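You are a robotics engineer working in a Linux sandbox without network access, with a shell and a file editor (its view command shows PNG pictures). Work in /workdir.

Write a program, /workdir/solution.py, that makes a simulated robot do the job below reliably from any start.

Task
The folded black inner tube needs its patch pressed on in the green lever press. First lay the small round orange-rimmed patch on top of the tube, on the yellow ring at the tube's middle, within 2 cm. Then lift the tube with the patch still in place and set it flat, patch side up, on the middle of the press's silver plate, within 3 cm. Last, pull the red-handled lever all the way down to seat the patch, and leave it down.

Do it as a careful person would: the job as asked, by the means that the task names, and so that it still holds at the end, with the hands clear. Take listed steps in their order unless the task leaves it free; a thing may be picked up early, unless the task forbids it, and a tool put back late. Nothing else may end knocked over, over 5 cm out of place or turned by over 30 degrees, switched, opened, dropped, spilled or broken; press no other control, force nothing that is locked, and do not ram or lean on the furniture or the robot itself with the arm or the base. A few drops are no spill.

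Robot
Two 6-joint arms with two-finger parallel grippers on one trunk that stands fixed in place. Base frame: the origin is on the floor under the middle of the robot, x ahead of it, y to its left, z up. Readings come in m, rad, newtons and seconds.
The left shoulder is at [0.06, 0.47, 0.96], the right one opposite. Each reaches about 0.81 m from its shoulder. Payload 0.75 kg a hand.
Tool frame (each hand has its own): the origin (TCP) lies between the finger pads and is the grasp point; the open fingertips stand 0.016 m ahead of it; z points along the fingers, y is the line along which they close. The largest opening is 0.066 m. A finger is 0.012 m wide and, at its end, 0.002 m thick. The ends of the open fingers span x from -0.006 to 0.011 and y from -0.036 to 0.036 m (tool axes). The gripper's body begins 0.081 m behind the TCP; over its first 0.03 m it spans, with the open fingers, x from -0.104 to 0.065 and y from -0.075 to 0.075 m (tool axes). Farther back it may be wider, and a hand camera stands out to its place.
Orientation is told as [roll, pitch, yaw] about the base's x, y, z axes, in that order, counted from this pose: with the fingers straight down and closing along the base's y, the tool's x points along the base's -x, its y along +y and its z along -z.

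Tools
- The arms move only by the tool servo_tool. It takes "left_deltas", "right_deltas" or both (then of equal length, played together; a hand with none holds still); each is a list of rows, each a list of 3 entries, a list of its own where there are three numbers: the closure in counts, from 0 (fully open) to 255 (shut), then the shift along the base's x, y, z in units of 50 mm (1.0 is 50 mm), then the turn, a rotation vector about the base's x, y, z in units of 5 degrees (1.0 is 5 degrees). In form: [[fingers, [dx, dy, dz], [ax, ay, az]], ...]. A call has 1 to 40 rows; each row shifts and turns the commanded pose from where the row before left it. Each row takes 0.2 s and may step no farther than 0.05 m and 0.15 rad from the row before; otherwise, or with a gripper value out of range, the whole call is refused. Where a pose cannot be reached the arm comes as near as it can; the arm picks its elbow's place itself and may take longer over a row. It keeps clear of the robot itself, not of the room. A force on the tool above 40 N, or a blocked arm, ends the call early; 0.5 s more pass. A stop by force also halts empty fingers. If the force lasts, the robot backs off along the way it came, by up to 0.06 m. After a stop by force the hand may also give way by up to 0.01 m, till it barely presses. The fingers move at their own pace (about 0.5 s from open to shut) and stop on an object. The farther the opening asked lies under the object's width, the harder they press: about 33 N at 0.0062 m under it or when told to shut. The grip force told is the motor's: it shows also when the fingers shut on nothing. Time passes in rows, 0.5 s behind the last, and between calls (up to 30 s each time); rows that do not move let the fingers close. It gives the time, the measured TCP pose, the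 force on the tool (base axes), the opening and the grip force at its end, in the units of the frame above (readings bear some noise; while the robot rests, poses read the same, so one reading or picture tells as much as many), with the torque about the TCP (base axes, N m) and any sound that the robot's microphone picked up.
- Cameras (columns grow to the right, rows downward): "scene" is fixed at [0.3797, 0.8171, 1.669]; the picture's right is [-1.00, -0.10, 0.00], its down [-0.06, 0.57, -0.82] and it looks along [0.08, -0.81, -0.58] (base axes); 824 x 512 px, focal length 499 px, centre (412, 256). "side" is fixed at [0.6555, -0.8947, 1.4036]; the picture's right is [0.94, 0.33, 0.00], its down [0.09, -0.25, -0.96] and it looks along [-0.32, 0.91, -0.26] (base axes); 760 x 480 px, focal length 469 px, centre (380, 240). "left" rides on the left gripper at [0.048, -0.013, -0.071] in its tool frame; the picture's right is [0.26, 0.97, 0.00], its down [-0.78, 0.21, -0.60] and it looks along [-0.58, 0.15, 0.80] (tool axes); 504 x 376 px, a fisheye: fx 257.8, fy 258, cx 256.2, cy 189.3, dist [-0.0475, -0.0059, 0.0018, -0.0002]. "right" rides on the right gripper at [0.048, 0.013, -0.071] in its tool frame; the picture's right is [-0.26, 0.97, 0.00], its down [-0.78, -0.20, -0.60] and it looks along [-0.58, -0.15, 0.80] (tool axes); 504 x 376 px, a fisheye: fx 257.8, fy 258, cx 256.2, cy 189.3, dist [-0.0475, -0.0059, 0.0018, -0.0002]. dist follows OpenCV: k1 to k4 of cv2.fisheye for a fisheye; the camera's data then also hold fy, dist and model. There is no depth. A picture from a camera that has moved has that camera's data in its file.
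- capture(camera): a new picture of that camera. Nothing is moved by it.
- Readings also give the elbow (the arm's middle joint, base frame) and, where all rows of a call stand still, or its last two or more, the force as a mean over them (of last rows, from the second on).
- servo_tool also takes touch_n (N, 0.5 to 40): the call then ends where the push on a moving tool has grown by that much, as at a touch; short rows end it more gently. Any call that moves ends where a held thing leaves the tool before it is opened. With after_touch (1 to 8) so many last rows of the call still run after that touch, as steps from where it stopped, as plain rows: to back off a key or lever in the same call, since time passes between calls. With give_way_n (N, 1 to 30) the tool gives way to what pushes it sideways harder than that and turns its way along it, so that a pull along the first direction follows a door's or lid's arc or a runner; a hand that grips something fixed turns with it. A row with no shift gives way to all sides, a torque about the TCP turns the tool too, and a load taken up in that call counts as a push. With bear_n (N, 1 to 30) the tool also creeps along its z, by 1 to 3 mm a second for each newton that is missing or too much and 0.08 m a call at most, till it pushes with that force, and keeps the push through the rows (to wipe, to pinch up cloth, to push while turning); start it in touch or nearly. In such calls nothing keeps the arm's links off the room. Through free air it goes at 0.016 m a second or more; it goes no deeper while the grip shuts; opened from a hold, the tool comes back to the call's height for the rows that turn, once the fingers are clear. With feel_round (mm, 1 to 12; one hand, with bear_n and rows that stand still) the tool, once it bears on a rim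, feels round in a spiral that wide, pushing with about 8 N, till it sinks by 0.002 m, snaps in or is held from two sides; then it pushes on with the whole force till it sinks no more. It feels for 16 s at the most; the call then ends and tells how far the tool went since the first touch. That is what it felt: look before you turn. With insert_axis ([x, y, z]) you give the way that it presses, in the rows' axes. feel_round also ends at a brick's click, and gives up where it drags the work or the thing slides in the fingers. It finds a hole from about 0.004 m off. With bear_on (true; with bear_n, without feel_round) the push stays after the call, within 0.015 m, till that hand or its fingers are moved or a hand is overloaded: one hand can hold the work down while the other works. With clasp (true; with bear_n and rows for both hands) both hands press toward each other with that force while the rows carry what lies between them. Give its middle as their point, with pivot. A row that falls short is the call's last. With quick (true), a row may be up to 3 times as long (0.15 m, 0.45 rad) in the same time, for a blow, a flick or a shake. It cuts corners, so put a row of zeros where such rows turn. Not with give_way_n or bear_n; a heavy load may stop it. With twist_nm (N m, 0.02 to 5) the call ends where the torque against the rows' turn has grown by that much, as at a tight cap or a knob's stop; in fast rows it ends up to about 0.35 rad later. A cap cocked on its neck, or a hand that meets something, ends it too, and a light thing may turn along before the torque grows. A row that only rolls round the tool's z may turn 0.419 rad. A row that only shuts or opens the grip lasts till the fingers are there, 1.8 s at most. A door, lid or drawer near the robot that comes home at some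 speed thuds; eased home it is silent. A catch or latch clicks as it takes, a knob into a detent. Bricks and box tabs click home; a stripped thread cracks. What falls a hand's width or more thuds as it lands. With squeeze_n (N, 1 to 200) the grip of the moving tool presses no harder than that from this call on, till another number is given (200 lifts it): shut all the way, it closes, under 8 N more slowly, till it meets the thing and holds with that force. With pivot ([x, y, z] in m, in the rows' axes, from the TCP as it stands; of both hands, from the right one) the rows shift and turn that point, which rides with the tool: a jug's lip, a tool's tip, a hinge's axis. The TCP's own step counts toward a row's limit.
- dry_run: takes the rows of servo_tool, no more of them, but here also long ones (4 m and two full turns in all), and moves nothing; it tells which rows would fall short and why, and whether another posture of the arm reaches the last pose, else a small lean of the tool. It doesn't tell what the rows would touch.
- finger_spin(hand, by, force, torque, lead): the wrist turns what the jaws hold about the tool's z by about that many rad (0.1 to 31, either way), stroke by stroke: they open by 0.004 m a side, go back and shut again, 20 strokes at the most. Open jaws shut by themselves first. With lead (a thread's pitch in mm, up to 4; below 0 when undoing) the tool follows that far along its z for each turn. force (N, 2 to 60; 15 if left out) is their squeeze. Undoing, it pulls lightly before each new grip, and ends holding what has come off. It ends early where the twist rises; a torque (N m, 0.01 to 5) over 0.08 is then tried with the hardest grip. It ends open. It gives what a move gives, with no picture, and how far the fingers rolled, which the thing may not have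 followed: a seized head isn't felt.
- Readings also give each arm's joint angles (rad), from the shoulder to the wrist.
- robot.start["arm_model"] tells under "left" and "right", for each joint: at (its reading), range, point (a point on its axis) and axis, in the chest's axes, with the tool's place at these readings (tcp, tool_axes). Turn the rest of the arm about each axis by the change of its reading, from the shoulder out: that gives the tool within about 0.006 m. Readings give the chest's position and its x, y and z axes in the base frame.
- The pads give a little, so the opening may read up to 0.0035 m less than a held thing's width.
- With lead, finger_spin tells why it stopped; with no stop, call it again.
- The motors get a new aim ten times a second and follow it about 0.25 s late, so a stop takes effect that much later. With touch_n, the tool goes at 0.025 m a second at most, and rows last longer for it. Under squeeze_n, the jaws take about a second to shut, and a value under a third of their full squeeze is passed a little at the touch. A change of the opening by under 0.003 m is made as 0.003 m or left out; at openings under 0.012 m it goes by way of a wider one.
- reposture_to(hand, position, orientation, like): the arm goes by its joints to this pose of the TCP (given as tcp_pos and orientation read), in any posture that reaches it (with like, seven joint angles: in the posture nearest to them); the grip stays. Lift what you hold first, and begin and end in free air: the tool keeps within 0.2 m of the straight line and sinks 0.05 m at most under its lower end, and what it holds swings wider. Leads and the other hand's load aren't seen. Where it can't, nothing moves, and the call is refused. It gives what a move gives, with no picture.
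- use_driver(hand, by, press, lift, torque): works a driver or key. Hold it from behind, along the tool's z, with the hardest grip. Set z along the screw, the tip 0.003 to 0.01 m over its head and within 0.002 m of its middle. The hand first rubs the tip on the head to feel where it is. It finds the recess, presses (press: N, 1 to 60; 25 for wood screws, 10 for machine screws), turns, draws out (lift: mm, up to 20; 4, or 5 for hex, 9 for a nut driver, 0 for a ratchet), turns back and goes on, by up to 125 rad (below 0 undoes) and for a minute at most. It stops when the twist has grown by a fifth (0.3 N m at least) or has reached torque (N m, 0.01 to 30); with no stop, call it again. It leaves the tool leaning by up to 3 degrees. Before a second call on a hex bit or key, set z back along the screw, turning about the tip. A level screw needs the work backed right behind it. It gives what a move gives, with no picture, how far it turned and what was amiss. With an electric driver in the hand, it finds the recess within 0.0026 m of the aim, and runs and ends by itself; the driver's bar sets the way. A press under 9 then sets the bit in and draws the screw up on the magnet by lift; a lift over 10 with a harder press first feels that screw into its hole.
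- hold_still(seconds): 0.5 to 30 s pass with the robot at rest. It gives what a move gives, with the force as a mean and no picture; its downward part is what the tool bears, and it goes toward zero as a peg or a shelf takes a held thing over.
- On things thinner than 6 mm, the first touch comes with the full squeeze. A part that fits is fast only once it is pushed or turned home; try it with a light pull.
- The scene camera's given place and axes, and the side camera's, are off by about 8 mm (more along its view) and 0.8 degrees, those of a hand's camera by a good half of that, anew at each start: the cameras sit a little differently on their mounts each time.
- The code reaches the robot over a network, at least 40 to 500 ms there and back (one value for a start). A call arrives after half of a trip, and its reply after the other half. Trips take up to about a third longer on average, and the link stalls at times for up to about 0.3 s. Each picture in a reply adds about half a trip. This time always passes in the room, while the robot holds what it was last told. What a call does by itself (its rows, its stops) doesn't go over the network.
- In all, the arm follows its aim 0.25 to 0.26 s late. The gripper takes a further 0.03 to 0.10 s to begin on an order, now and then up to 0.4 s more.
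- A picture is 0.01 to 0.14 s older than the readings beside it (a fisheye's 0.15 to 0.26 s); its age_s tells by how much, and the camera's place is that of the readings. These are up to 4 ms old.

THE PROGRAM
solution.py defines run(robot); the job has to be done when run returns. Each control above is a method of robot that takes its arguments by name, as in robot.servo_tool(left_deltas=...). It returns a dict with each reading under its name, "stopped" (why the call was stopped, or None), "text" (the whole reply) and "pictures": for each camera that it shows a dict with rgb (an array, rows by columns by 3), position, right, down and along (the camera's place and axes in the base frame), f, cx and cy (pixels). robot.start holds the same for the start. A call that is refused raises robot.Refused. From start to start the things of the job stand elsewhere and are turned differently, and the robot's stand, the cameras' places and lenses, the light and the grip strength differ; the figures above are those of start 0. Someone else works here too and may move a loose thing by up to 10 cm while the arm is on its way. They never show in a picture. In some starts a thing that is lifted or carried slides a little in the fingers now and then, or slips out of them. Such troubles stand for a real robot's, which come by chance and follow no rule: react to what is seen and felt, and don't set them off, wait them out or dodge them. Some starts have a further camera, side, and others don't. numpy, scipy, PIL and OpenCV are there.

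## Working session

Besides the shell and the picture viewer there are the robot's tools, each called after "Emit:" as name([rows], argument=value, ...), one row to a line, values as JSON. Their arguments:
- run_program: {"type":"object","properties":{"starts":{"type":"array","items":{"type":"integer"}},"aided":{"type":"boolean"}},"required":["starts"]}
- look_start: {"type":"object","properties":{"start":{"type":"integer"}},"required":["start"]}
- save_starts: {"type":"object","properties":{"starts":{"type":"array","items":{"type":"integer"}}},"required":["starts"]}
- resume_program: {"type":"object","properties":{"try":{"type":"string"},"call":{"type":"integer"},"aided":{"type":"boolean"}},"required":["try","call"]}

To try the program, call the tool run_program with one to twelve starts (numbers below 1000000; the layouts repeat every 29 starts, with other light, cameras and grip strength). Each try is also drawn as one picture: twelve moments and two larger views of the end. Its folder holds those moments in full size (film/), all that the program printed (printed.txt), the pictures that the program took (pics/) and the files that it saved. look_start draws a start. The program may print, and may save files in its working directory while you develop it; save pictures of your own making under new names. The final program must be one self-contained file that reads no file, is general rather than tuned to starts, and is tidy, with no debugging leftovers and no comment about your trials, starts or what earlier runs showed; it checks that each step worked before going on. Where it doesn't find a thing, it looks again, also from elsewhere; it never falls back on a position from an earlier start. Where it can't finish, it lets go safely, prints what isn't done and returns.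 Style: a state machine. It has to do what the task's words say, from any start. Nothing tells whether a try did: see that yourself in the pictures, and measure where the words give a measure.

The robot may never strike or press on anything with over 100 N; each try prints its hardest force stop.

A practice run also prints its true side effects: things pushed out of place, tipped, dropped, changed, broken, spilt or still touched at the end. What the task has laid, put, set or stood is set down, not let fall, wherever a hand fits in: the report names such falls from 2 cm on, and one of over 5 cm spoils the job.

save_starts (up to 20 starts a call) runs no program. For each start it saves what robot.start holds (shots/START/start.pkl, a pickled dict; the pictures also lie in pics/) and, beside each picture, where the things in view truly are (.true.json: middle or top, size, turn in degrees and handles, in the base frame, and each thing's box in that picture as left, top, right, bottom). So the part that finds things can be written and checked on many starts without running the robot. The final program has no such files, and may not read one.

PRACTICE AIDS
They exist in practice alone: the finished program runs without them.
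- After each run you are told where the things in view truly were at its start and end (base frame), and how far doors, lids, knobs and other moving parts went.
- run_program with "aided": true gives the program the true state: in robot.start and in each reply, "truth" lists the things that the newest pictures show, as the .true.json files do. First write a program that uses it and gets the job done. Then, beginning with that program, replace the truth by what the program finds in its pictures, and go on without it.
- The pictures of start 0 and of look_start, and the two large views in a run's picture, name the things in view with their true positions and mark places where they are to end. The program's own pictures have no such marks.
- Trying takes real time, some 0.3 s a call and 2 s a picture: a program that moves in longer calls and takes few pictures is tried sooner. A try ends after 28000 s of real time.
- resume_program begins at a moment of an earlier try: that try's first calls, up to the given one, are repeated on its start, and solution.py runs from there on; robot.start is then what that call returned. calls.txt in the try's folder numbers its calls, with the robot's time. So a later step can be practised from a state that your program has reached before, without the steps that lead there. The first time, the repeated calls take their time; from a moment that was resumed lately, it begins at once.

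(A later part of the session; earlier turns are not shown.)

```bash
cd /workdir && ls && wc -l src/*.py && cat mk.sh && cat src/10_head.py src/20_view.py
```

```text
_all.py
a1.py
a2.py
a3.py
calib.py
d1.py
d2.py
d3.py
d4.py
d5.py
d6.py
d7.py
dbg.py
dv.py
e1.py
e2.py
e3.py
e4.py
e5.py
e6.py
explib.py
g1.py
h1.py
j1.py
lib.py
lk.py
mk.sh
mont.py
nv.py
pics
runs
sheet.py
shots
solution.py
src
src_v1
start0
summ.py
t_close.py
t_gw.py
t_kf.py
t_plan.py
t_plate.py
t_scene.py
t_tub.py
trace.py
view
xlog.py
  127 src/10_head.py
  279 src/20_view.py
  200 src/30_things.py
  173 src/40_arm.py
   64 src/45_clear.py
  119 src/50_world.py
  169 src/60_plan.py
  363 src/70_job.py
 1494 total
cd /workdir; cat src/*.py xlog.py trace.py > solution.py; python3 -c "import ast;ast.parse(open('solution.py').read())"
"""Lay a patch on an inner tube, set the tube in the lever press and pull the lever down.

The fixed cameras tell roughly where things are. Every grasp and every placing is then steered by the
hand's own camera, which is first calibrated against the fingertips that it sees.
"""
from collections import Counter
from dataclasses import dataclass, replace
from functools import cached_property
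from itertools import product
from typing import Callable

import cv2
import numpy as np
from scipy.spatial.distance import cdist
from scipy.spatial.transform import Rotation

# ---------------------------------------------------------------- sizes of the things (m, rad)

BENCH_Z = 0.88
BENCH_X, BENCH_Y = (-0.14, 0.26), (-0.42, 0.18)      # in the press's frame: origin on the plate's middle
PLATE_HALF, PLATE_RISE = 0.09, 0.02
HINGE = np.array([0.21, 0.0, 0.12])
HANDLE_UP = np.array([0.01, 0.0, 0.39])
HANDLE_RADIUS, HANDLE_HALF = 0.014, 0.05
LEVER_TRAVEL = np.radians(40)

PATCH_RADIUS, PATCH_RIM_TOP = 0.0217, 0.0006
PATCH_CORE, PATCH_TOP = 0.0155, 0.0013

TUBE_HALF, TUBE_CORNER, TUBE_THICK = np.array([0.1, 0.0425]), 0.03, 0.010
RING_RADIUS = 0.027
VALVE = np.array([0.08, 0.0, 0.0])                   # in the tube's frame: origin on the ring's middle
VALVE_RADIUS, VALVE_HEIGHT = 0.0037, 0.026

TUB_RADIUS, TUB_HEIGHT = 0.036, 0.09

TIP = np.array([0.0097, 0.0, 0.016])                 # tool frame: between the fingertips' lower corners
FULL_OPENING = 0.066

UP = np.array([0.0, 0.0, 1.0])


# ---------------------------------------------------------------- geometry

def unit(v):
    return v / np.maximum(np.linalg.norm(v, axis=-1, keepdims=True), 1e-12)


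def turn(rotvec):
    return Rotation.from_rotvec(rotvec).as_matrix()


def rotvec(rot):
    return Rotation.from_matrix(rot).as_rotvec()


def heading(angle):
    return np.array([np.cos(angle), np.sin(angle), 0.0])


def bearing(v):
    return np.arctan2(v[1], v[0])


def wrap(angle):
    return (angle + np.pi) % (2 * np.pi) - np.pi


def flat(v):
    """Length of a vector's level part."""
    return float(np.hypot(v[0], v[1]))


@dataclass
class Pose:
    pos: np.ndarray
    rot: np.ndarray

    @staticmethod
    def level(pos, yaw=0.0):
        return Pose(np.array(pos, float), turn(yaw * UP))

    @property
    def yaw(self):
        return bearing(self.rot[:, 0])

    @property
    def normal(self):
        return self.rot[:, 2]

    @property
    def tilt(self):
        return float(np.arccos(np.clip(self.rot[2, 2], -1, 1)))

    def at(self, local):
        return self.pos + np.asarray(local, float) @ self.rot.T

    def local(self, points):
        return (np.asarray(points, float) - self.pos) @ self.rot

    def moved(self, step):
        """Shifted by step[:3] and turned about its own origin by step[3:], both in the base's axes."""
        return Pose(self.pos + step[:3], turn(step[3:]) @ self.rot)

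    def plus(self, shift):
        return Pose(self.pos + shift, self.rot)

    def step_to(self, other):
        return np.r_[other.pos - self.pos, rotvec(other.rot @ self.rot.T)]

    def toward(self, other, share):
        return self.moved(share * self.step_to(other))

    def swung(self, pivot, spin):
        """Turned by a rotation matrix about a point."""
        return Pose(pivot + spin @ (self.pos - pivot), spin @ self.rot)

    def shifted(self, local, yaw=0.0):
        return Pose(self.at(local), self.rot @ turn(yaw * UP))

    def __matmul__(self, other):
        return Pose(self.at(other.pos), self.rot @ other.rot)

    def inverse(self):
        return Pose(-self.pos @ self.rot, self.rot.T)


# ---------------------------------------------------------------- pictures and pose fitting

EDGE_BIAS = 4.0      # px that a fit counts for each point's error, since the points of an edge err together


class View:
    """A picture with its camera. `mount` corrects the camera's place; `blind` marks useless pixels."""

    def __init__(self, picture, mount=None):
        self.picture = picture
        self.rgb = np.asarray(picture["rgb"], np.float32)
        axes = np.array([picture["right"], picture["down"], picture["along"]], float).T
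        self.camera = Pose(np.array(picture["position"], float), Rotation.from_matrix(axes).as_matrix())
        if mount is not None:
            self.camera = self.camera @ mount
        self.fisheye = picture.get("model") == "fisheye"
        self.blind = np.zeros(self.rgb.shape[:2], np.float32)
        if self.fisheye:
            rows, cols = np.indices(self.blind.shape)
            self.blind[np.hypot(cols - picture["cx"], rows - picture["cy"]) > picture["f"]] = 1

    def project(self, points):
        p, q = self.picture, self.camera.local(points)
        if self.fisheye:
            r = np.maximum(np.hypot(q[..., 0], q[..., 1]), 1e-9)
            angle = np.minimum(np.arctan2(r, q[..., 2]), 1.7)
            k = p["dist"]
            scale = angle * np.polyval([k[3], k[2], k[1], k[0], 1.0], angle ** 2) / r
        else:
            scale = 1 / np.maximum(q[..., 2], 1e-3)
        return np.stack([p["cx"] + p["f"] * scale * q[..., 0], p["cy"] + p.get("fy", p["f"]) * scale * q[..., 1]], -1)

    def pixels_per_metre(self, point):
        return self.picture["f"] / np.linalg.norm(point - self.camera.pos)

    def onto(self, point, height):
        """Where the line of sight to a point meets a level plane."""
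        sight = point - self.camera.pos
        return self.camera.pos + sight * (height - self.camera.pos[2]) / sight[2]

    def facing(self, point):
        """The plane through a point that faces the camera."""
        sight = unit(point - self.camera.pos)
        across = unit(np.cross(self.camera.rot[:, 1], sight))
        return Pose(point, np.c_[across, np.cross(sight, across), sight])

    def hide(self, points, margin=4):
        """Mark what lies behind the hull of these points."""
        hull = cv2.convexHull(np.clip(self.project(points), -2000, 2000).astype(np.int32))
        cv2.fillConvexPoly(self.blind, hull, 1.0)
        cv2.polylines(self.blind, [hull], True, 1.0, 2 * margin)

    @staticmethod
    def sample(image, uv, outside=0.0):
        grid = np.clip(uv, -3000, 3000).astype(np.float32).reshape(len(uv), -1, 2)
        values = cv2.remap(image, grid[..., 0], grid[..., 1], cv2.INTER_LINEAR, borderValue=outside)
        return values.reshape(uv.shape[:-1])

    def sees(self, uv):
        return self.sample(self.blind, uv, 1.0) < 0.1

    @cached_property
    def shades(self):
        """Pictures in which one colour each stands out, scaled so that a clear edge is worth about 1."""
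        r, g, b = cv2.GaussianBlur(self.rgb, (0, 0), 0.6).transpose(2, 0, 1)
        total = r + g + b + 45
        light, green = np.sqrt(total / 3) / 3, 25 * (2 * g - r - b) / total
        return {
            "light": light,
            "green": green,
            "ground": light + 0.2 * green,
            "orange": (r - g) / 55,
            "yellow": (g - b - np.abs(r - g)) / 45,
            "brass": 5 * (r - b) / total,
            "red": 4 * (r - np.maximum(g, b)) / total,
            "blue": 8 * (b - np.maximum(r, g)) / total,
        }

    def plan(self, shade, plane, reach, cell):
        """One shade as seen from above a plane: the cells' places in that plane, values and validity."""
        steps = np.arange(-reach, reach + cell / 2, cell)
        x, y = np.meshgrid(steps, steps, indexing="ij")
        places = np.stack([x, y, np.zeros_like(x)], -1)
        uv = self.project(plane.at(places))
        return places, self.sample(self.shades[shade], uv), self.sees(uv).astype(np.float32)


@dataclass
class Edge:
    """Points of an outline in a thing's frame. `kind` tells how the shade behaves across it:
    "high" or "low" inside, "any" for a step either way, or "line" for a thin bright line."""
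    name: str
    points: np.ndarray
    along: np.ndarray
    outward: np.ndarray
    shade: str
    kind: str
    weight: float = 1.0


def circle(name, radius, z, shade, kind, count=48, weight=1.0):
    angles = np.linspace(0, 2 * np.pi, count, endpoint=False)
    outward = np.stack([np.cos(angles), np.sin(angles), np.zeros(count)], -1)
    return Edge(name, radius * outward + z * UP, np.cross(UP, outward), outward, shade, kind, weight)


def segment(name, a, b, outward, shade, kind, count, weight=1.0):
    a, b = np.asarray(a, float), np.asarray(b, float)
    points = a + ((np.arange(count) + 0.5) / count)[:, None] * (b - a)
    return Edge(name, points, np.tile(unit(b - a), (count, 1)), np.tile(outward, (count, 1)), shade, kind, weight)


def polygon(name, corners, shade, kind, spacing, weight=1.0):
    """The sides of a level polygon whose corners run anticlockwise."""
    corners = np.c_[corners, np.zeros(len(corners))]
    sides = [segment(name, a, b, np.cross(unit(b - a), UP), shade, kind, max(1, round(flat(b - a) / spacing)))
             for a, b in zip(corners, np.roll(corners, -1, 0))]
    return Edge(name, *(np.vstack([getattr(s, part) for s in sides]) for part in ("points", "along", "outward")),
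                shade, kind, weight)


def with_wall(edge, eye, depth):
    """The silhouette of a slab: its lower edge wherever the side wall faces the eye."""
    facing = np.sum((eye - edge.points) * edge.outward, -1) > 0
    return replace(edge, points=edge.points - depth * facing[:, None] * UP)


def cylinder(name, foot, height, radius, eye, shade, count):
    """The silhouette of a cylinder that stands on `foot` along z."""
    toward = unit((eye - foot) * [1, 1, 0])
    side = np.cross(UP, toward)
    edges = [segment(name, foot + s * radius * side + 0.1 * height * UP, foot + s * radius * side + 0.9 * height * UP,
                     s * side, shade, "high", count) for s in (-1, 1)]
    angles = np.linspace(-0.6, 0.6, count // 2)[:, None]
    for z, way in ((0.0, -UP), (height, UP)):
        face_shows = (eye - foot - z * UP) @ way > 0
        radial = (np.cos(angles) * toward + np.sin(angles) * side) * (-1 if face_shows else 1)
        edges.append(Edge(name, foot + z * UP + radius * radial, np.cross(UP, radial), np.tile(way, (len(radial), 1)),
                          shade, "high"))
    return edges


def trace(view, pose, edge, reach):
    """Seek an edge across its expected place: pixels, normals, offsets, and which were visible and found."""
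    uv = view.project(pose.at(edge.points))
    along = unit(view.project(pose.at(edge.points + 1e-4 * edge.along)) - uv)
    normal = np.stack([-along[:, 1], along[:, 0]], -1)
    normal *= np.sign(np.sum(normal * (view.project(pose.at(edge.points + 1e-4 * edge.outward)) - uv), -1))[:, None]
    gap = 4
    if edge.kind == "line":
        gap = int(np.clip(0.006 * view.pixels_per_metre(pose.pos), 4, 14))
    steps = 0.5 * np.arange(-int(2 * reach) - gap, int(2 * reach) + gap + 1)
    probe = uv[:, None] + steps[:, None] * normal[:, None]
    profile = np.mean([view.sample(view.shades[edge.shade], probe + s * along[:, None]) for s in (-1, 0, 1)], 0)
    profile = cv2.GaussianBlur(profile, (0, 0), gap / 4, sigmaY=0.01)
    before, here, after = profile[:, :-2 * gap], profile[:, gap:-gap], profile[:, 2 * gap:]
    response = {"high": before - after, "low": after - before, "any": np.abs(after - before),
                "line": here - (before + after) / 2}[edge.kind]
    clear = view.sees(probe)
    clear = clear[:, :-2 * gap] & clear[:, 2 * gap:]
    steps = steps[gap:-gap]
    liking = response * clear * (1 - 0.4 * (steps / reach) ** 2)
    rows, best = np.arange(len(uv)), np.clip(liking.argmax(1), 1, len(steps) - 2)
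    left, peak, right = (response[rows, best + i] for i in (-1, 0, 1))
    offset = steps[best] + 0.5 * np.clip(0.5 * (right - left) / np.maximum(2 * peak - left - right, 1e-6), -1, 1)
    visible = clear[:, len(steps) // 2]
    return uv, normal, offset, visible, visible & clear[rows, best] & (peak > 0.18)


@dataclass
class Fit:
    pose: Pose
    doubt: np.ndarray       # covariance of a step from that pose
    shown: dict = None      # share of each named outline that is in view
    found: dict = None      # share of each named outline that lies on an edge in the picture

    def share(self, name):
        """How much of the part in view agrees with the picture."""
        return self.found[name] / max(self.shown[name], 0.15)

    def drawn_toward(self, likely, slack):
        """The pose that best agrees with both the picture and a `likely` pose, which may be off by `slack`."""
        gain = self.doubt @ np.linalg.inv(self.doubt + np.diag(np.square(slack)))
        return self.pose.moved(gain @ self.pose.step_to(likely))


def fit_pose(view, start, model, slack, reaches, likely=None):
    """Move a model's outlines from `start` onto the picture's edges.
    `slack` is how far each of the six values may be off the `likely` pose, which is the start if left out."""
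    pose, likely = start, likely or start
    prior = np.diag(1 / np.square(slack))
    for reach in reaches:
        edges = model(pose.local(view.camera.pos))
        traces = [trace(view, pose, edge, reach) for edge in edges]
        uv, normal, offset, _, found = (np.concatenate(part) for part in zip(*traces))
        points = np.vstack([edge.points for edge in edges])
        weights = found * np.concatenate([np.full(len(edge.points), edge.weight) for edge in edges])
        target = np.sum(uv * normal, -1) + offset

        def miss(trial):
            return target - np.sum(view.project(trial.at(points)) * normal, -1)

        for scale in (reach, reach / 2, reach / 4, reach / 4):
            error = miss(pose)
            slope = np.stack([(error - miss(pose.moved(1e-5 * axis))) / 1e-5 for axis in np.eye(6)], -1)
            trust = weights / (1 + (error / scale) ** 2) ** 2 / max(1.0, reach / 3) ** 2
            doubt = np.linalg.inv(slope.T @ (trust[:, None] * slope) + prior)
            pose = pose.moved(doubt @ (slope.T @ (trust * error) + prior @ pose.step_to(likely)))
    close = max(1.6, 0.001 * view.pixels_per_metre(pose.pos))
    shown, agreed = {}, {}
    for edge in model(pose.local(view.camera.pos)):
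        _, _, offset, visible, found = trace(view, pose, edge, 2 * close + 1)
        shown.setdefault(edge.name, []).extend(visible)
        agreed.setdefault(edge.name, []).extend(found & (np.abs(offset) < close))
    shown, agreed = ({name: np.mean(flags) for name, flags in part.items()} for part in (shown, agreed))
    return Fit(pose, EDGE_BIAS ** 2 * doubt, shown, agreed)


def island_pose(view, guess, shade, outline, spread):
    """By a random search round `guess`, the pose with least of a shade inside an outline and most around it."""
    depths = np.array([0.004, 0.012, 0.025])[:, None, None]
    points = np.vstack([*(outline.points - depths * outline.outward), *(outline.points + depths * outline.outward)])

    def score(steps):
        uv = view.project(guess.pos + steps[:, None, :3] + points @ (turn(steps[:, 3:]) @ guess.rot).transpose(0, 2, 1))
        (inner, outer), clear = np.hsplit(view.sample(view.shades[shade], uv), 2), np.hsplit(view.sees(uv), 2)
        contrast = np.mean(np.clip(outer - inner, -0.8, 0.8) * clear[0] * clear[1], 1)
        return contrast - 0.002 * np.sum((steps / spread) ** 2, 1)

    random = np.random.default_rng(0)
    steps = random.normal(size=(2000, 6)) * spread
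    for _ in range(8):
        best = steps[np.argsort(-score(steps))[:24]]
        a, b, c = best[random.integers(len(best), size=(3, 300))]
        steps = np.vstack([best, a + 0.5 * (b - c) + 0.04 * random.normal(size=a.shape) * spread])
    return guess.moved(best[0])


def band_mean(values, valid, cell, inner, outer):
    """Round each cell of a plan, the mean over a ring-shaped band, and the share of it that is valid."""
    n = int(np.ceil(outer / cell))
    distance = cell * np.hypot(*np.meshgrid(np.arange(-n, n + 1), np.arange(-n, n + 1)))
    kernel = ((distance >= inner) & (distance <= outer)).astype(np.float32)
    kernel /= kernel.sum()
    share = cv2.filter2D(valid, -1, kernel, borderType=cv2.BORDER_CONSTANT)
    return cv2.filter2D(values * valid, -1, kernel, borderType=cv2.BORDER_CONSTANT) / np.maximum(share, 0.35), share


def peaks(places, score, reach, window, least):
    """The places of a plan's local maxima within `reach`, best first."""
    tops = (score >= cv2.dilate(score, np.ones((window, window)))) & (score > least)
    tops &= np.abs(places).max(-1) <= reach
    return places[tops][np.argsort(-score[tops])]


def ring_places(view, shade, plane, reach, inner, outer, count):
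    """The places in a plane that look most like a ring of this shade and about this size."""
    cell = 0.002
    places, values, valid = view.plan(shade, plane, reach + 1.6 * outer, cell)
    values = np.clip(values, -0.3, 1.0)
    score = np.zeros_like(values)
    for k in (0.8, 1.0, 1.25):
        ring, share = band_mean(values, valid, cell, k * inner, k * outer)
        core, _ = band_mean(values, valid, cell, 0, 0.75 * k * inner)
        around, _ = band_mean(values, valid, cell, 1.2 * k * outer, 1.5 * k * outer)
        score = np.maximum(score, (ring - np.maximum(core, around)) * (share > 0.3))
    return peaks(places, score, reach, 15, 0.04)[:count]


def blob_places(view, shade, plane, reach, count):
    """The places in a plane behind which a spot of this shade, some centimetres wide, shows."""
    cell = 0.004
    places, values, valid = view.plan(shade, plane, reach + 0.1, cell)
    values = np.clip(values, 0, 1)
    core, share = band_mean(values, valid, cell, 0, 0.03)
    around, _ = band_mean(values, valid, cell, 0.08, 0.1)
    return peaks(places, (core - 2 * around) * (share > 0.5), reach, 25, 0.15)[:count]
```

```bash
cd /workdir && cat src/30_things.py
```

```text
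# ---------------------------------------------------------------- finding the things

def patch_model(eye):
    rim = with_wall(circle("rim", PATCH_RADIUS, PATCH_RIM_TOP, "orange", "high"), eye, PATCH_RIM_TOP)
    return [rim, circle("core", PATCH_CORE, PATCH_TOP, "light", "low", 32)]


def tube_corners():
    quarters = [(TUBE_HALF - TUBE_CORNER) * signs + TUBE_CORNER * heading(np.radians(90 * i + angle))[:2]
                for i, signs in enumerate([(1, 1), (-1, 1), (-1, -1), (1, -1)]) for angle in (0, 30, 60, 90)]
    return np.array(quarters)


TUBE_OUTLINE = polygon("outline", tube_corners(), "ground", "low", 0.007, 0.4)


def tube_model(eye):
    return [with_wall(TUBE_OUTLINE, eye, TUBE_THICK), circle("ring", RING_RADIUS, 0.0, "yellow", "line"),
            *cylinder("valve", VALVE, VALVE_HEIGHT, VALVE_RADIUS, eye, "brass", 8)]


PLATE_CORNERS = PLATE_HALF * np.array([[1, 1, 0], [-1, 1, 0], [-1, -1, 0], [1, -1, 0]])
PLATE_OUTLINE = polygon("outline", PLATE_CORNERS[:, :2], "light", "any", 0.012)
PLATE_SIDES = [segment(name, a, b, unit(a + b), "green", "low", 20, 0.5)
               for name, a, b in zip(("left", "front", "right", "back"), PLATE_CORNERS, np.roll(PLATE_CORNERS, -1, 0))]


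def plate_model(eye):
    """The plate's top is the one thing on the press that is not green."""
    return [PLATE_OUTLINE, *PLATE_SIDES]


def lever_turn(angle):
    return turn([0.0, -angle, 0.0])


def handle_at(angle):
    """The handle's middle and its direction away from the hinge, in the press's frame."""
    arm = lever_turn(angle) @ (HANDLE_UP - HINGE)
    return HINGE + arm, unit(arm)


def handle_model(eye):
    """The red handle: origin in its middle, z away from the hinge."""
    return cylinder("handle", -HANDLE_HALF * UP, 2 * HANDLE_HALF, HANDLE_RADIUS, eye, "red", 14)


def finger_model(opening):
    """The outlines of both fingertips, in the tool's frame."""
    edges = []
    for side in (-1, 1):
        y = side * opening / 2
        lower, upper = TIP + [0, y, 0], np.array([-0.0004, y, TIP[2]])
        edges += [segment("tips", lower, upper, UP, "light", "low", 10),
                  segment("backs", lower, [0.0115, y + side * 0.009, 0.002], [1, side, 0], "light", "low", 14, 0.5),
                  segment("fronts", upper, [-0.008, y + side * 0.0025, 0.002], [-1, -side, 0], "light", "low", 14, 0.3)]
    return lambda eye: edges


def finger_hulls(opening):
    """Corners that enclose each finger, in the tool's frame."""
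    corners = np.array([[0.0097, 0, 0.016], [-0.0004, 0, 0.016], [0.0115, 0.009, 0.002], [-0.008, 0, 0.002],
                        [0.016, 0.030, -0.028], [0.018, 0.045, -0.04], [-0.026, 0, -0.03], [-0.04, 0, -0.06],
                        [-0.04, 0.04, -0.06], [0.016, 0.04, -0.06]])
    return [(corners + [0, opening / 2, 0]) * [1, side, 1] for side in (-1, 1)]


def fingertip_offset(view, tool, opening):
    """Where the fingers are seen, as a pose near `tool`; None if they do not stand out."""
    model = finger_model(opening)
    edges = model(None)
    points, outward = (np.vstack([getattr(edge, part) for edge in edges]) for part in ("points", "outward"))
    steps = np.arange(-0.012, 0.0121, 0.0015)
    shifts = np.stack(np.meshgrid(steps, steps, steps[::2]), -1).reshape(-1, 1, 3)
    inside, outside = (view.sample(view.shades["light"], view.project(tool.at(points + shifts + d * unit(outward))))
                       for d in (-0.0012, 0.0012))
    start = tool.shifted(shifts[np.clip(outside - inside, -1, 0.8).mean(1).argmax(), 0])
    fit = fit_pose(view, start, model, [0.01] * 3 + [0.002] * 3, (6, 4, 3, 3))
    return fit.pose if min(fit.found["tips"], fit.found["backs"]) > 0.75 else None


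def slack_for(view):
    """How far a level thing may seem to be off: a fixed camera is true, a hand's camera leans with the arm."""
    if view.fisheye:
        return [0.03, 0.03, 0.02, 0.06, 0.06, 0.3]
    return [0.03, 0.03, 0.0005, 0.005, 0.005, 0.3]


def reaches_for(view, pose, error):
    first = np.clip(error * view.pixels_per_metre(pose.pos), 3, 24)
    return [max(first * share, 2.5) for share in (1, 0.8, 0.5, 0.3, 0.15, 0.1)]


def find_patch(view, guess, reach):
    """The fit of the patch's underside near `guess`, or None."""
    best, best_score = None, 0.0
    for place in ring_places(view, "orange", guess, reach, PATCH_CORE, PATCH_RADIUS, 3):
        start = guess.shifted(place)
        fit = fit_pose(view, start, patch_model, slack_for(view)[:5] + [1e-4], reaches_for(view, start, 0.006))
        score = fit.found["rim"] + fit.found["core"]
        if (min(fit.share("rim"), fit.share("core")) > 0.6 and score > max(best_score, 0.9)
                and abs(guess.local(fit.pose.pos)[2]) < 0.06):
            best, best_score = fit, score
    return best


def tube_yaw(view, middle):
    """The way from a ring at `middle` to the valve, judged by the dark outline and the brass stem."""
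    outline = TUBE_OUTLINE
    yaws = np.linspace(0, np.pi, 36, endpoint=False)
    contrast = []
    for yaw in yaws:
        pose = middle.shifted([0, 0, 0], yaw)
        inner, outer = (view.project(pose.at(outline.points + d * outline.outward)) for d in (-0.012, 0.014))
        step = view.sample(view.shades["light"], outer) - view.sample(view.shades["light"], inner)
        contrast.append(np.mean(np.clip(step, -0.5, 0.8) * view.sees(inner) * view.sees(outer)))
    return yaws[np.argmax(contrast)]


def find_tube(view, guess, reach):
    """The fit of the tube's top near `guess`, with x toward the valve, or None."""
    starts = [(guess, 0.004), (guess, 0.012)]
    for place in ring_places(view, "yellow", guess, reach, RING_RADIUS - 0.004, RING_RADIUS + 0.004, 3):
        yaw = tube_yaw(view, guess.shifted(place))
        starts += [(guess.shifted(place, yaw + way), 0.012) for way in (0.0, np.pi)]
    best, best_score = None, 0.0
    for start, error in starts:
        fit = fit_pose(view, start, tube_model, slack_for(view), reaches_for(view, start, error))
        score = fit.found["outline"] + fit.found["ring"] + 0.3 * fit.found["valve"]
        score += 0.05 * np.cos(fit.pose.yaw - guess.yaw)
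        shares = [fit.share(name) for name in ("outline", "ring", "valve")]
        if (min(shares[:2]) > 0.3 and np.median(shares) > 0.45 and score > max(best_score, 0.75)
                and abs(guess.local(fit.pose.pos)[2]) < 0.06):
            best, best_score = fit, score
    return best


def find_plate(view, guess, reach, swing=0.08):
    """The fit of the plate's top within about `reach` and `swing` of `guess`, or None."""
    spread = np.array([reach, reach, *slack_for(view)[2:5], swing]) / 2
    start = island_pose(view, guess, "green", PLATE_OUTLINE, spread)
    fit = fit_pose(view, start, plate_model, spread, reaches_for(view, start, 0.004), guess)
    LAST[0]=fit,start
    left, front, right, back = (fit.found[side.name] for side in PLATE_SIDES)
    shown = sum(fit.shown[side.name] for side in PLATE_SIDES)
    if min(left + right, front + back) > 0.3 and left + front + right + back > 0.6 * shown:
        return fit
    return None


LAST=[None]
def handle_pose(press, angle):
    middle, direction = handle_at(angle)
    return press @ Pose(middle, np.c_[np.cross([0, 1, 0], direction), [0, 1, 0], direction])


def find_handle(view, guess, reach):
    """The pose of the red handle near `guess`, or None."""
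    facing = view.facing(guess.pos)
    for place in blob_places(view, "red", facing, reach, 3):
        start = Pose(facing.at(place), guess.rot)
        fit = fit_pose(view, start, handle_model, [0.02] * 3 + [0.06] * 3, reaches_for(view, start, 0.02))
        if fit.found["handle"] > 0.55:
            return fit.pose
    return None


def shows_handle(view, press, angle, reach):
    """Whether something red shows where the handle would be with the lever at this angle."""
    return len(blob_places(view, "red", view.facing(handle_pose(press, angle).pos), reach, 1)) > 0


def lever_angle(view, press):
    """How far down the lever is, roughly, by where along its arc the most red shows. None if none does."""
    angles = np.linspace(0, LEVER_TRAVEL, 9)
    steps = np.arange(-0.03, 0.031, 0.005)
    window = np.stack(np.meshgrid(steps, steps, [0.0]), -1).reshape(-1, 3)
    reds = [np.mean(view.sample(view.shades["red"], view.project(view.facing(handle_pose(press, angle).pos).at(window))) > 0.6)
            for angle in angles]
    return angles[np.argmax(reds)] if max(reds) > 0.1 else None


def find_press(view):
    """The press's frame, sought before the robot: a raised red handle with the plate beneath it. None if not seen."""
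    area = Pose.level([0.55, 0.1, BENCH_Z + PLATE_RISE])
    beneath_red = blob_places(view, "red", area.plus(HANDLE_UP[2] * UP), 0.45, 5)
    guesses = [(area.shifted(place - [HANDLE_UP[0], 0, 0]), 0.04) for place in beneath_red] + [(area, 0.3)]
    for guess, reach in guesses:
        plate = find_plate(view, guess, reach, 0.6)
        if plate is not None and shows_handle(view, plate.pose, 0.0, 0.05):
            return plate.pose
    return None


def find_tub(view, guess, reach):
    """The foot of the blue-lidded tub near `guess`, or None."""
    band = guess.plus((TUB_HEIGHT - 0.012) * UP)
    return next((Fit(guess.shifted(place), np.eye(6)) for place in blob_places(view, "blue", band, reach, 1)), None)
```

```bash
cd /workdir && cat src/40_arm.py src/45_clear.py
```

```text
# ---------------------------------------------------------------- the arms

FINGERS_DOWN = np.diag([-1.0, 1.0, -1.0])
SHOULDER_SLACK = 0.033       # rad that the shoulder's command turns, on reversing, before the joint follows

# An arm's offsets from its readings: seven joints, its stand's x and y, and a shift and a turn of the hand.
OFFSET_SPREAD = np.r_[np.full(7, 0.04), 0.02, 0.02, np.full(3, 0.003), np.full(3, 0.01)]
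OFFSET_DRIFT = np.r_[np.full(7, 0.01), 0.0, 0.0, np.full(3, 0.008), np.full(3, 0.02)]     # over a metre's travel
SIGHT_FLOOR = np.r_[np.full(3, 0.0005), np.full(3, 0.003)]


class Stopped(Exception):
    """The robot ended a move early."""


def grip_rotation(azimuth, tilt):
    """Fingers that close level, pointing toward `azimuth` and `tilt` away from straight down."""
    return turn(azimuth * UP) @ turn([0.0, -tilt, 0.0]) @ FINGERS_DOWN


def tool_at(tip, rot):
    return Pose(tip - rot @ TIP, rot)


def between(path, stride, swing):
    """Poses along straight lines through a path, at most `stride` and `swing` apart, without the first."""
    poses = []
    for a, b in zip(path, path[1:]):
        length, angle = np.linalg.norm(a.step_to(b).reshape(2, 3), axis=1)
        count = int(np.ceil(max(length / stride, angle / swing, 1)))
        poses += [a.toward(b, i / count) for i in range(1, count + 1)]
    return poses


class Arm:
    """One arm with its hand camera. `pose` is the tool's pose as read, put right by the arm's offsets, which a
    Kalman filter learns from what the camera sees. All moves are steps from that pose, since the soft joints
    never quite reach their command."""

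    def __init__(self, robot, side):
        self.robot, self.side = robot, side
        self.grip, self.slack, self.mount = 0, SHOULDER_SLACK / 2, None
        self.offsets, self.doubt = np.zeros(len(OFFSET_SPREAD)), np.diag(OFFSET_SPREAD ** 2)
        self.model = {key: np.array(robot.start["arm_model"][side][key]) for key in ("at", "point", "axis", "tcp")}
        shoulder, elbow, wrist = self.model["point"][[1, 3, 5]]
        self.stand = shoulder + robot.start["chest position"]
        self.span = np.linalg.norm(elbow - shoulder) + np.linalg.norm(wrist - elbow)
        self.hand_length = np.linalg.norm(self.model["tcp"] - wrist)
        self.read(robot.start)
        self.home = self.pose
        if side in robot.start["pictures"]:
            self.calibrate(robot.start["pictures"][side])

    def read(self, reply):
        rot = Rotation.from_euler("xyz", reply[self.side + "_orientation"]).as_matrix() @ FINGERS_DOWN
        self.reading = Pose(np.array(reply[self.side + "_tcp_pos"]), rot)
        self.joints = np.array(reply[self.side + "_joint angles"])
        self.opening = reply[self.side + "_gripper_width"]
        self.force = np.array(reply[self.side + "_force"])
        self.stopped = reply["stopped"]
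        self.correct()

    def correct(self):
        self.pose = self.reading.moved(self.effects(self.joints) @ self.offsets)
        self.shoulder = self.stand + [*self.offsets[7:9], 0.0]

    def effects(self, joints):
        """How each offset shifts and turns the tool at these joint angles, a column for each."""
        link, axes = Pose.level([0, 0, 0]), []
        for point, axis, angle in zip(self.model["point"], self.model["axis"], joints - self.model["at"]):
            point, axis = link.at(point), link.rot @ axis
            axes.append((point, axis))
            link = link.swung(point, turn(angle * axis))
        tcp = link.at(self.model["tcp"])
        jacobian = np.array([np.r_[np.cross(axis, tcp - point), axis] for point, axis in axes]).T
        return np.c_[jacobian, np.eye(6)[:, :2], np.kron(np.eye(2), link.rot)]

    def wrist(self, pose):
        return pose.pos - self.hand_length * pose.normal

    def stretch(self, pose):
        """The share of its full span that the arm needs for a tool pose."""
        return np.linalg.norm(self.wrist(pose) - self.shoulder) / self.span

    def shoulder_angle(self, pose):
        """How far the upper arm points above the level."""
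        return np.arcsin(unit(self.wrist(pose) - self.shoulder)[2]) + np.arccos(min(self.stretch(pose), 1.0))

    def outward(self, pose):
        return heading(bearing(self.wrist(pose) - self.shoulder))

    def elbow(self, pose):
        angle = self.shoulder_angle(pose)
        return self.shoulder + self.span / 2 * (np.cos(angle) * self.outward(pose) + np.sin(angle) * UP)

    def play(self, poses, **options):
        """Command one tool pose a row and then rest for a row; False if the robot stopped it."""
        aims, joints = [self.reading], self.joints
        for a, b in zip([self.pose, *poses], poses):
            step, jacobian = a.step_to(b), self.effects(joints)[:, :7]
            joints = joints + jacobian.T @ np.linalg.solve(jacobian @ jacobian.T + 0.001 * np.eye(6), step)
            aims.append(b.moved(-self.effects(joints) @ self.offsets))
            self.doubt += np.diag(OFFSET_DRIFT ** 2) * np.linalg.norm(step * np.repeat([1.0, 0.2], 3))
        steps = [a.step_to(b) for a, b in zip(aims, aims[1:] + aims[-1:])]
        rows = [[self.grip, (step[:3] / 0.05).tolist(), (np.degrees(step[3:]) / 5).tolist()] for step in steps]
        for first in range(0, len(rows), 40):
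            self.read(self.robot.servo_tool(**{self.side + "_deltas": rows[first:first + 40]}, **options))
            if self.stopped:
                self.slack = SHOULDER_SLACK / 2
                return False
        return True

    def follow(self, path, speed):
        """Pass through tool poses at `speed` (m/s), taking up the shoulder's slack wherever it reverses."""
        poses, slack, angle = [], self.slack, self.shoulder_angle(self.pose)
        for pose in between([self.pose, *path], 0.2 * speed, min(1.5 * speed, 0.1)):
            change = self.shoulder_angle(pose) - angle
            if abs(change) > 0.006:
                slack, angle = SHOULDER_SLACK * (change > 0), angle + change
            poses.append(pose.swung(self.shoulder, turn((slack - self.slack) * np.cross(self.outward(pose), UP))))
        if not self.play(poses):
            raise Stopped(self.stopped)
        short = self.shoulder_angle(path[-1]) - self.shoulder_angle(self.pose)
        self.slack = np.clip(slack + short, 0, SHOULDER_SLACK)

    def go(self, *path, speed=0.11, within=None):
        """Follow a path; with `within`, make up what the soft joints leave to the last pose."""
        self.follow(path, speed)
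        for _ in range(2):
            if within is not None and np.linalg.norm(path[-1].pos - self.pose.pos) > within:
                self.follow(path[-1:], speed)

    def set_opening(self, opening, **options):
        self.grip = int(round(255 * (1 - opening / FULL_OPENING)))
        self.play([], **options)

    def calibrate(self, picture):
        """Set the camera's true place on the hand from where it sees the fingertips."""
        view = View(picture)
        seen = fingertip_offset(view, self.reading, self.opening)
        if seen is not None:
            self.mount = view.camera.inverse() @ self.reading @ seen.inverse() @ view.camera

    def look(self):
        picture = self.robot.capture(camera=self.side)["pictures"][self.side]
        if self.mount is None and self.opening > 0.045:
            self.calibrate(picture)
        view = View(picture, self.mount)
        view.camera = self.pose @ self.reading.inverse() @ view.camera
        for hull in finger_hulls(self.opening):
            view.hide(self.pose.at(hull), 4 if self.mount else 20)
        return view

    def align(self, view, fit, true, known, limit=np.inf):
        """Learn from a fit in this hand's view, given the `known` ones among the six values of the thing's `true`
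        pose. Puts the view right and returns the thing's pose in it, or None if the misfit is over `limit`."""
        effects = self.effects(self.joints)
        effects[:3] += np.cross(effects[3:].T, fit.pose.pos - self.pose.pos).T
        effects, miss = effects[known], fit.pose.step_to(true)[known]
        noise = (fit.doubt + np.diag(SIGHT_FLOOR ** 2))[np.ix_(known, known)]
        trust = np.linalg.inv(effects @ self.doubt @ effects.T + noise)
        self.chi = miss @ trust @ miss
        if miss @ trust @ miss > limit:
            return None
        gain, before = self.doubt @ effects.T @ trust, self.pose
        self.offsets += gain @ miss
        self.doubt -= gain @ effects @ self.doubt
        self.correct()
        correction = self.pose @ before.inverse()
        view.camera = correction @ view.camera
        return correction @ fit.pose


# ---------------------------------------------------------------- clearance: everything as balls (x, y, z, radius)

def balls_along(a, b, radius):
    a, b = np.asarray(a, float), np.asarray(b, float)
    count = int(np.ceil(np.linalg.norm(b - a) / radius)) + 1
    return np.c_[np.linspace(a, b, count), np.full(count, radius)]


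def balls_round(middle, radius, thickness, count):
    ring = [middle + (radius - thickness) * heading(angle) for angle in np.linspace(0, 2 * np.pi, count, endpoint=False)]
    return np.c_[ring, np.full(count, thickness)]


def placed(pose, balls):
    return np.c_[pose.at(balls[:, :3]), balls[:, 3]]


def gap(some, others):
    """The least distance between two sets of balls."""
    if len(some) == 0 or len(others) == 0:
        return 1.0
    return float(np.min(cdist(some[:, :3], others[:, :3]) - some[:, 3:] - others[:, 3]))


def press_balls(press, angle=0.0, handle=True):
    """The press with its lever `angle` down from the top, and the lamp pole on the bench."""
    lowered = np.vstack([balls_along([0, 0, 0], [-0.2, 0, 0], 0.02), balls_along([-0.21, 0, 0], [-0.21, 0, -0.09], 0.013),
                         balls_round(np.array([-0.21, 0, -0.103]), 0.056, 0.011, 20),
                         balls_round(np.array([-0.21, 0, -0.103]), 0.035, 0.012, 8)])
    parts = [placed(Pose(HINGE, lever_turn(angle - LEVER_TRAVEL)), lowered)]
    middle, direction = handle_at(angle)
    if handle:
        parts.append(balls_along(HINGE, middle + (HANDLE_HALF - 0.01) * direction, 0.017))
    parts += [balls_along([0.21, y, 0.0], [0.21, y, 0.08], 0.04) for y in (-0.015, 0.015)]
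    parts.append(balls_along([0.24, -0.32, 0.0], [0.24, -0.32, 0.5], 0.02))
    return placed(press, np.vstack(parts))


def tub_balls(tub):
    return placed(tub, np.vstack([balls_round(z * UP, TUB_RADIUS + 0.002, 0.016, 10) for z in (0.012, 0.033, 0.055, 0.077)]))


def plate_balls(press):
    corners = PLATE_CORNERS * (1 - 0.01 / PLATE_HALF) - 0.01 * UP
    return placed(press, np.vstack([balls_along(a, b, 0.01) for a, b in zip(corners, np.roll(corners, -1, 0))]))


def finger_balls(opening):
    """Both fingers, in the tool's frame."""
    one = np.array([[0.006, 0.002, 0.012, 0.004], [0.004, 0.004, 0.004, 0.007], [0.001, 0.008, -0.008, 0.011],
                    [-0.001, 0.013, -0.022, 0.015], [-0.003, 0.02, -0.04, 0.021], [-0.003, 0.015, -0.062, 0.021]])
    one[:, 1] += opening / 2
    return np.vstack([one, one * [1, -1, 1, 1]])


TUBE_RIM = np.c_[TUBE_OUTLINE.points - 0.005 * (TUBE_OUTLINE.outward + UP), np.full(len(TUBE_OUTLINE.points), 0.005)]
VALVE_BALLS = balls_along(VALVE, VALVE + 0.022 * UP, 0.005)
HAND_BALLS = np.vstack([
    balls_along([0.005, -0.06, -0.092], [0.005, 0.06, -0.092], 0.024),         # the fingers' rail
    balls_along([0.0, 0.0, -0.11], [0.0, 0.0, -0.2], 0.038),                   # motors and wrist
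    [[-0.085, 0.0, -0.113, 0.032], [-0.05, 0.0, -0.112, 0.026]],               # the housing on top
    balls_along([0.048, -0.013, -0.08], [0.048, 0.013, -0.08], 0.017)])        # the camera beneath
```

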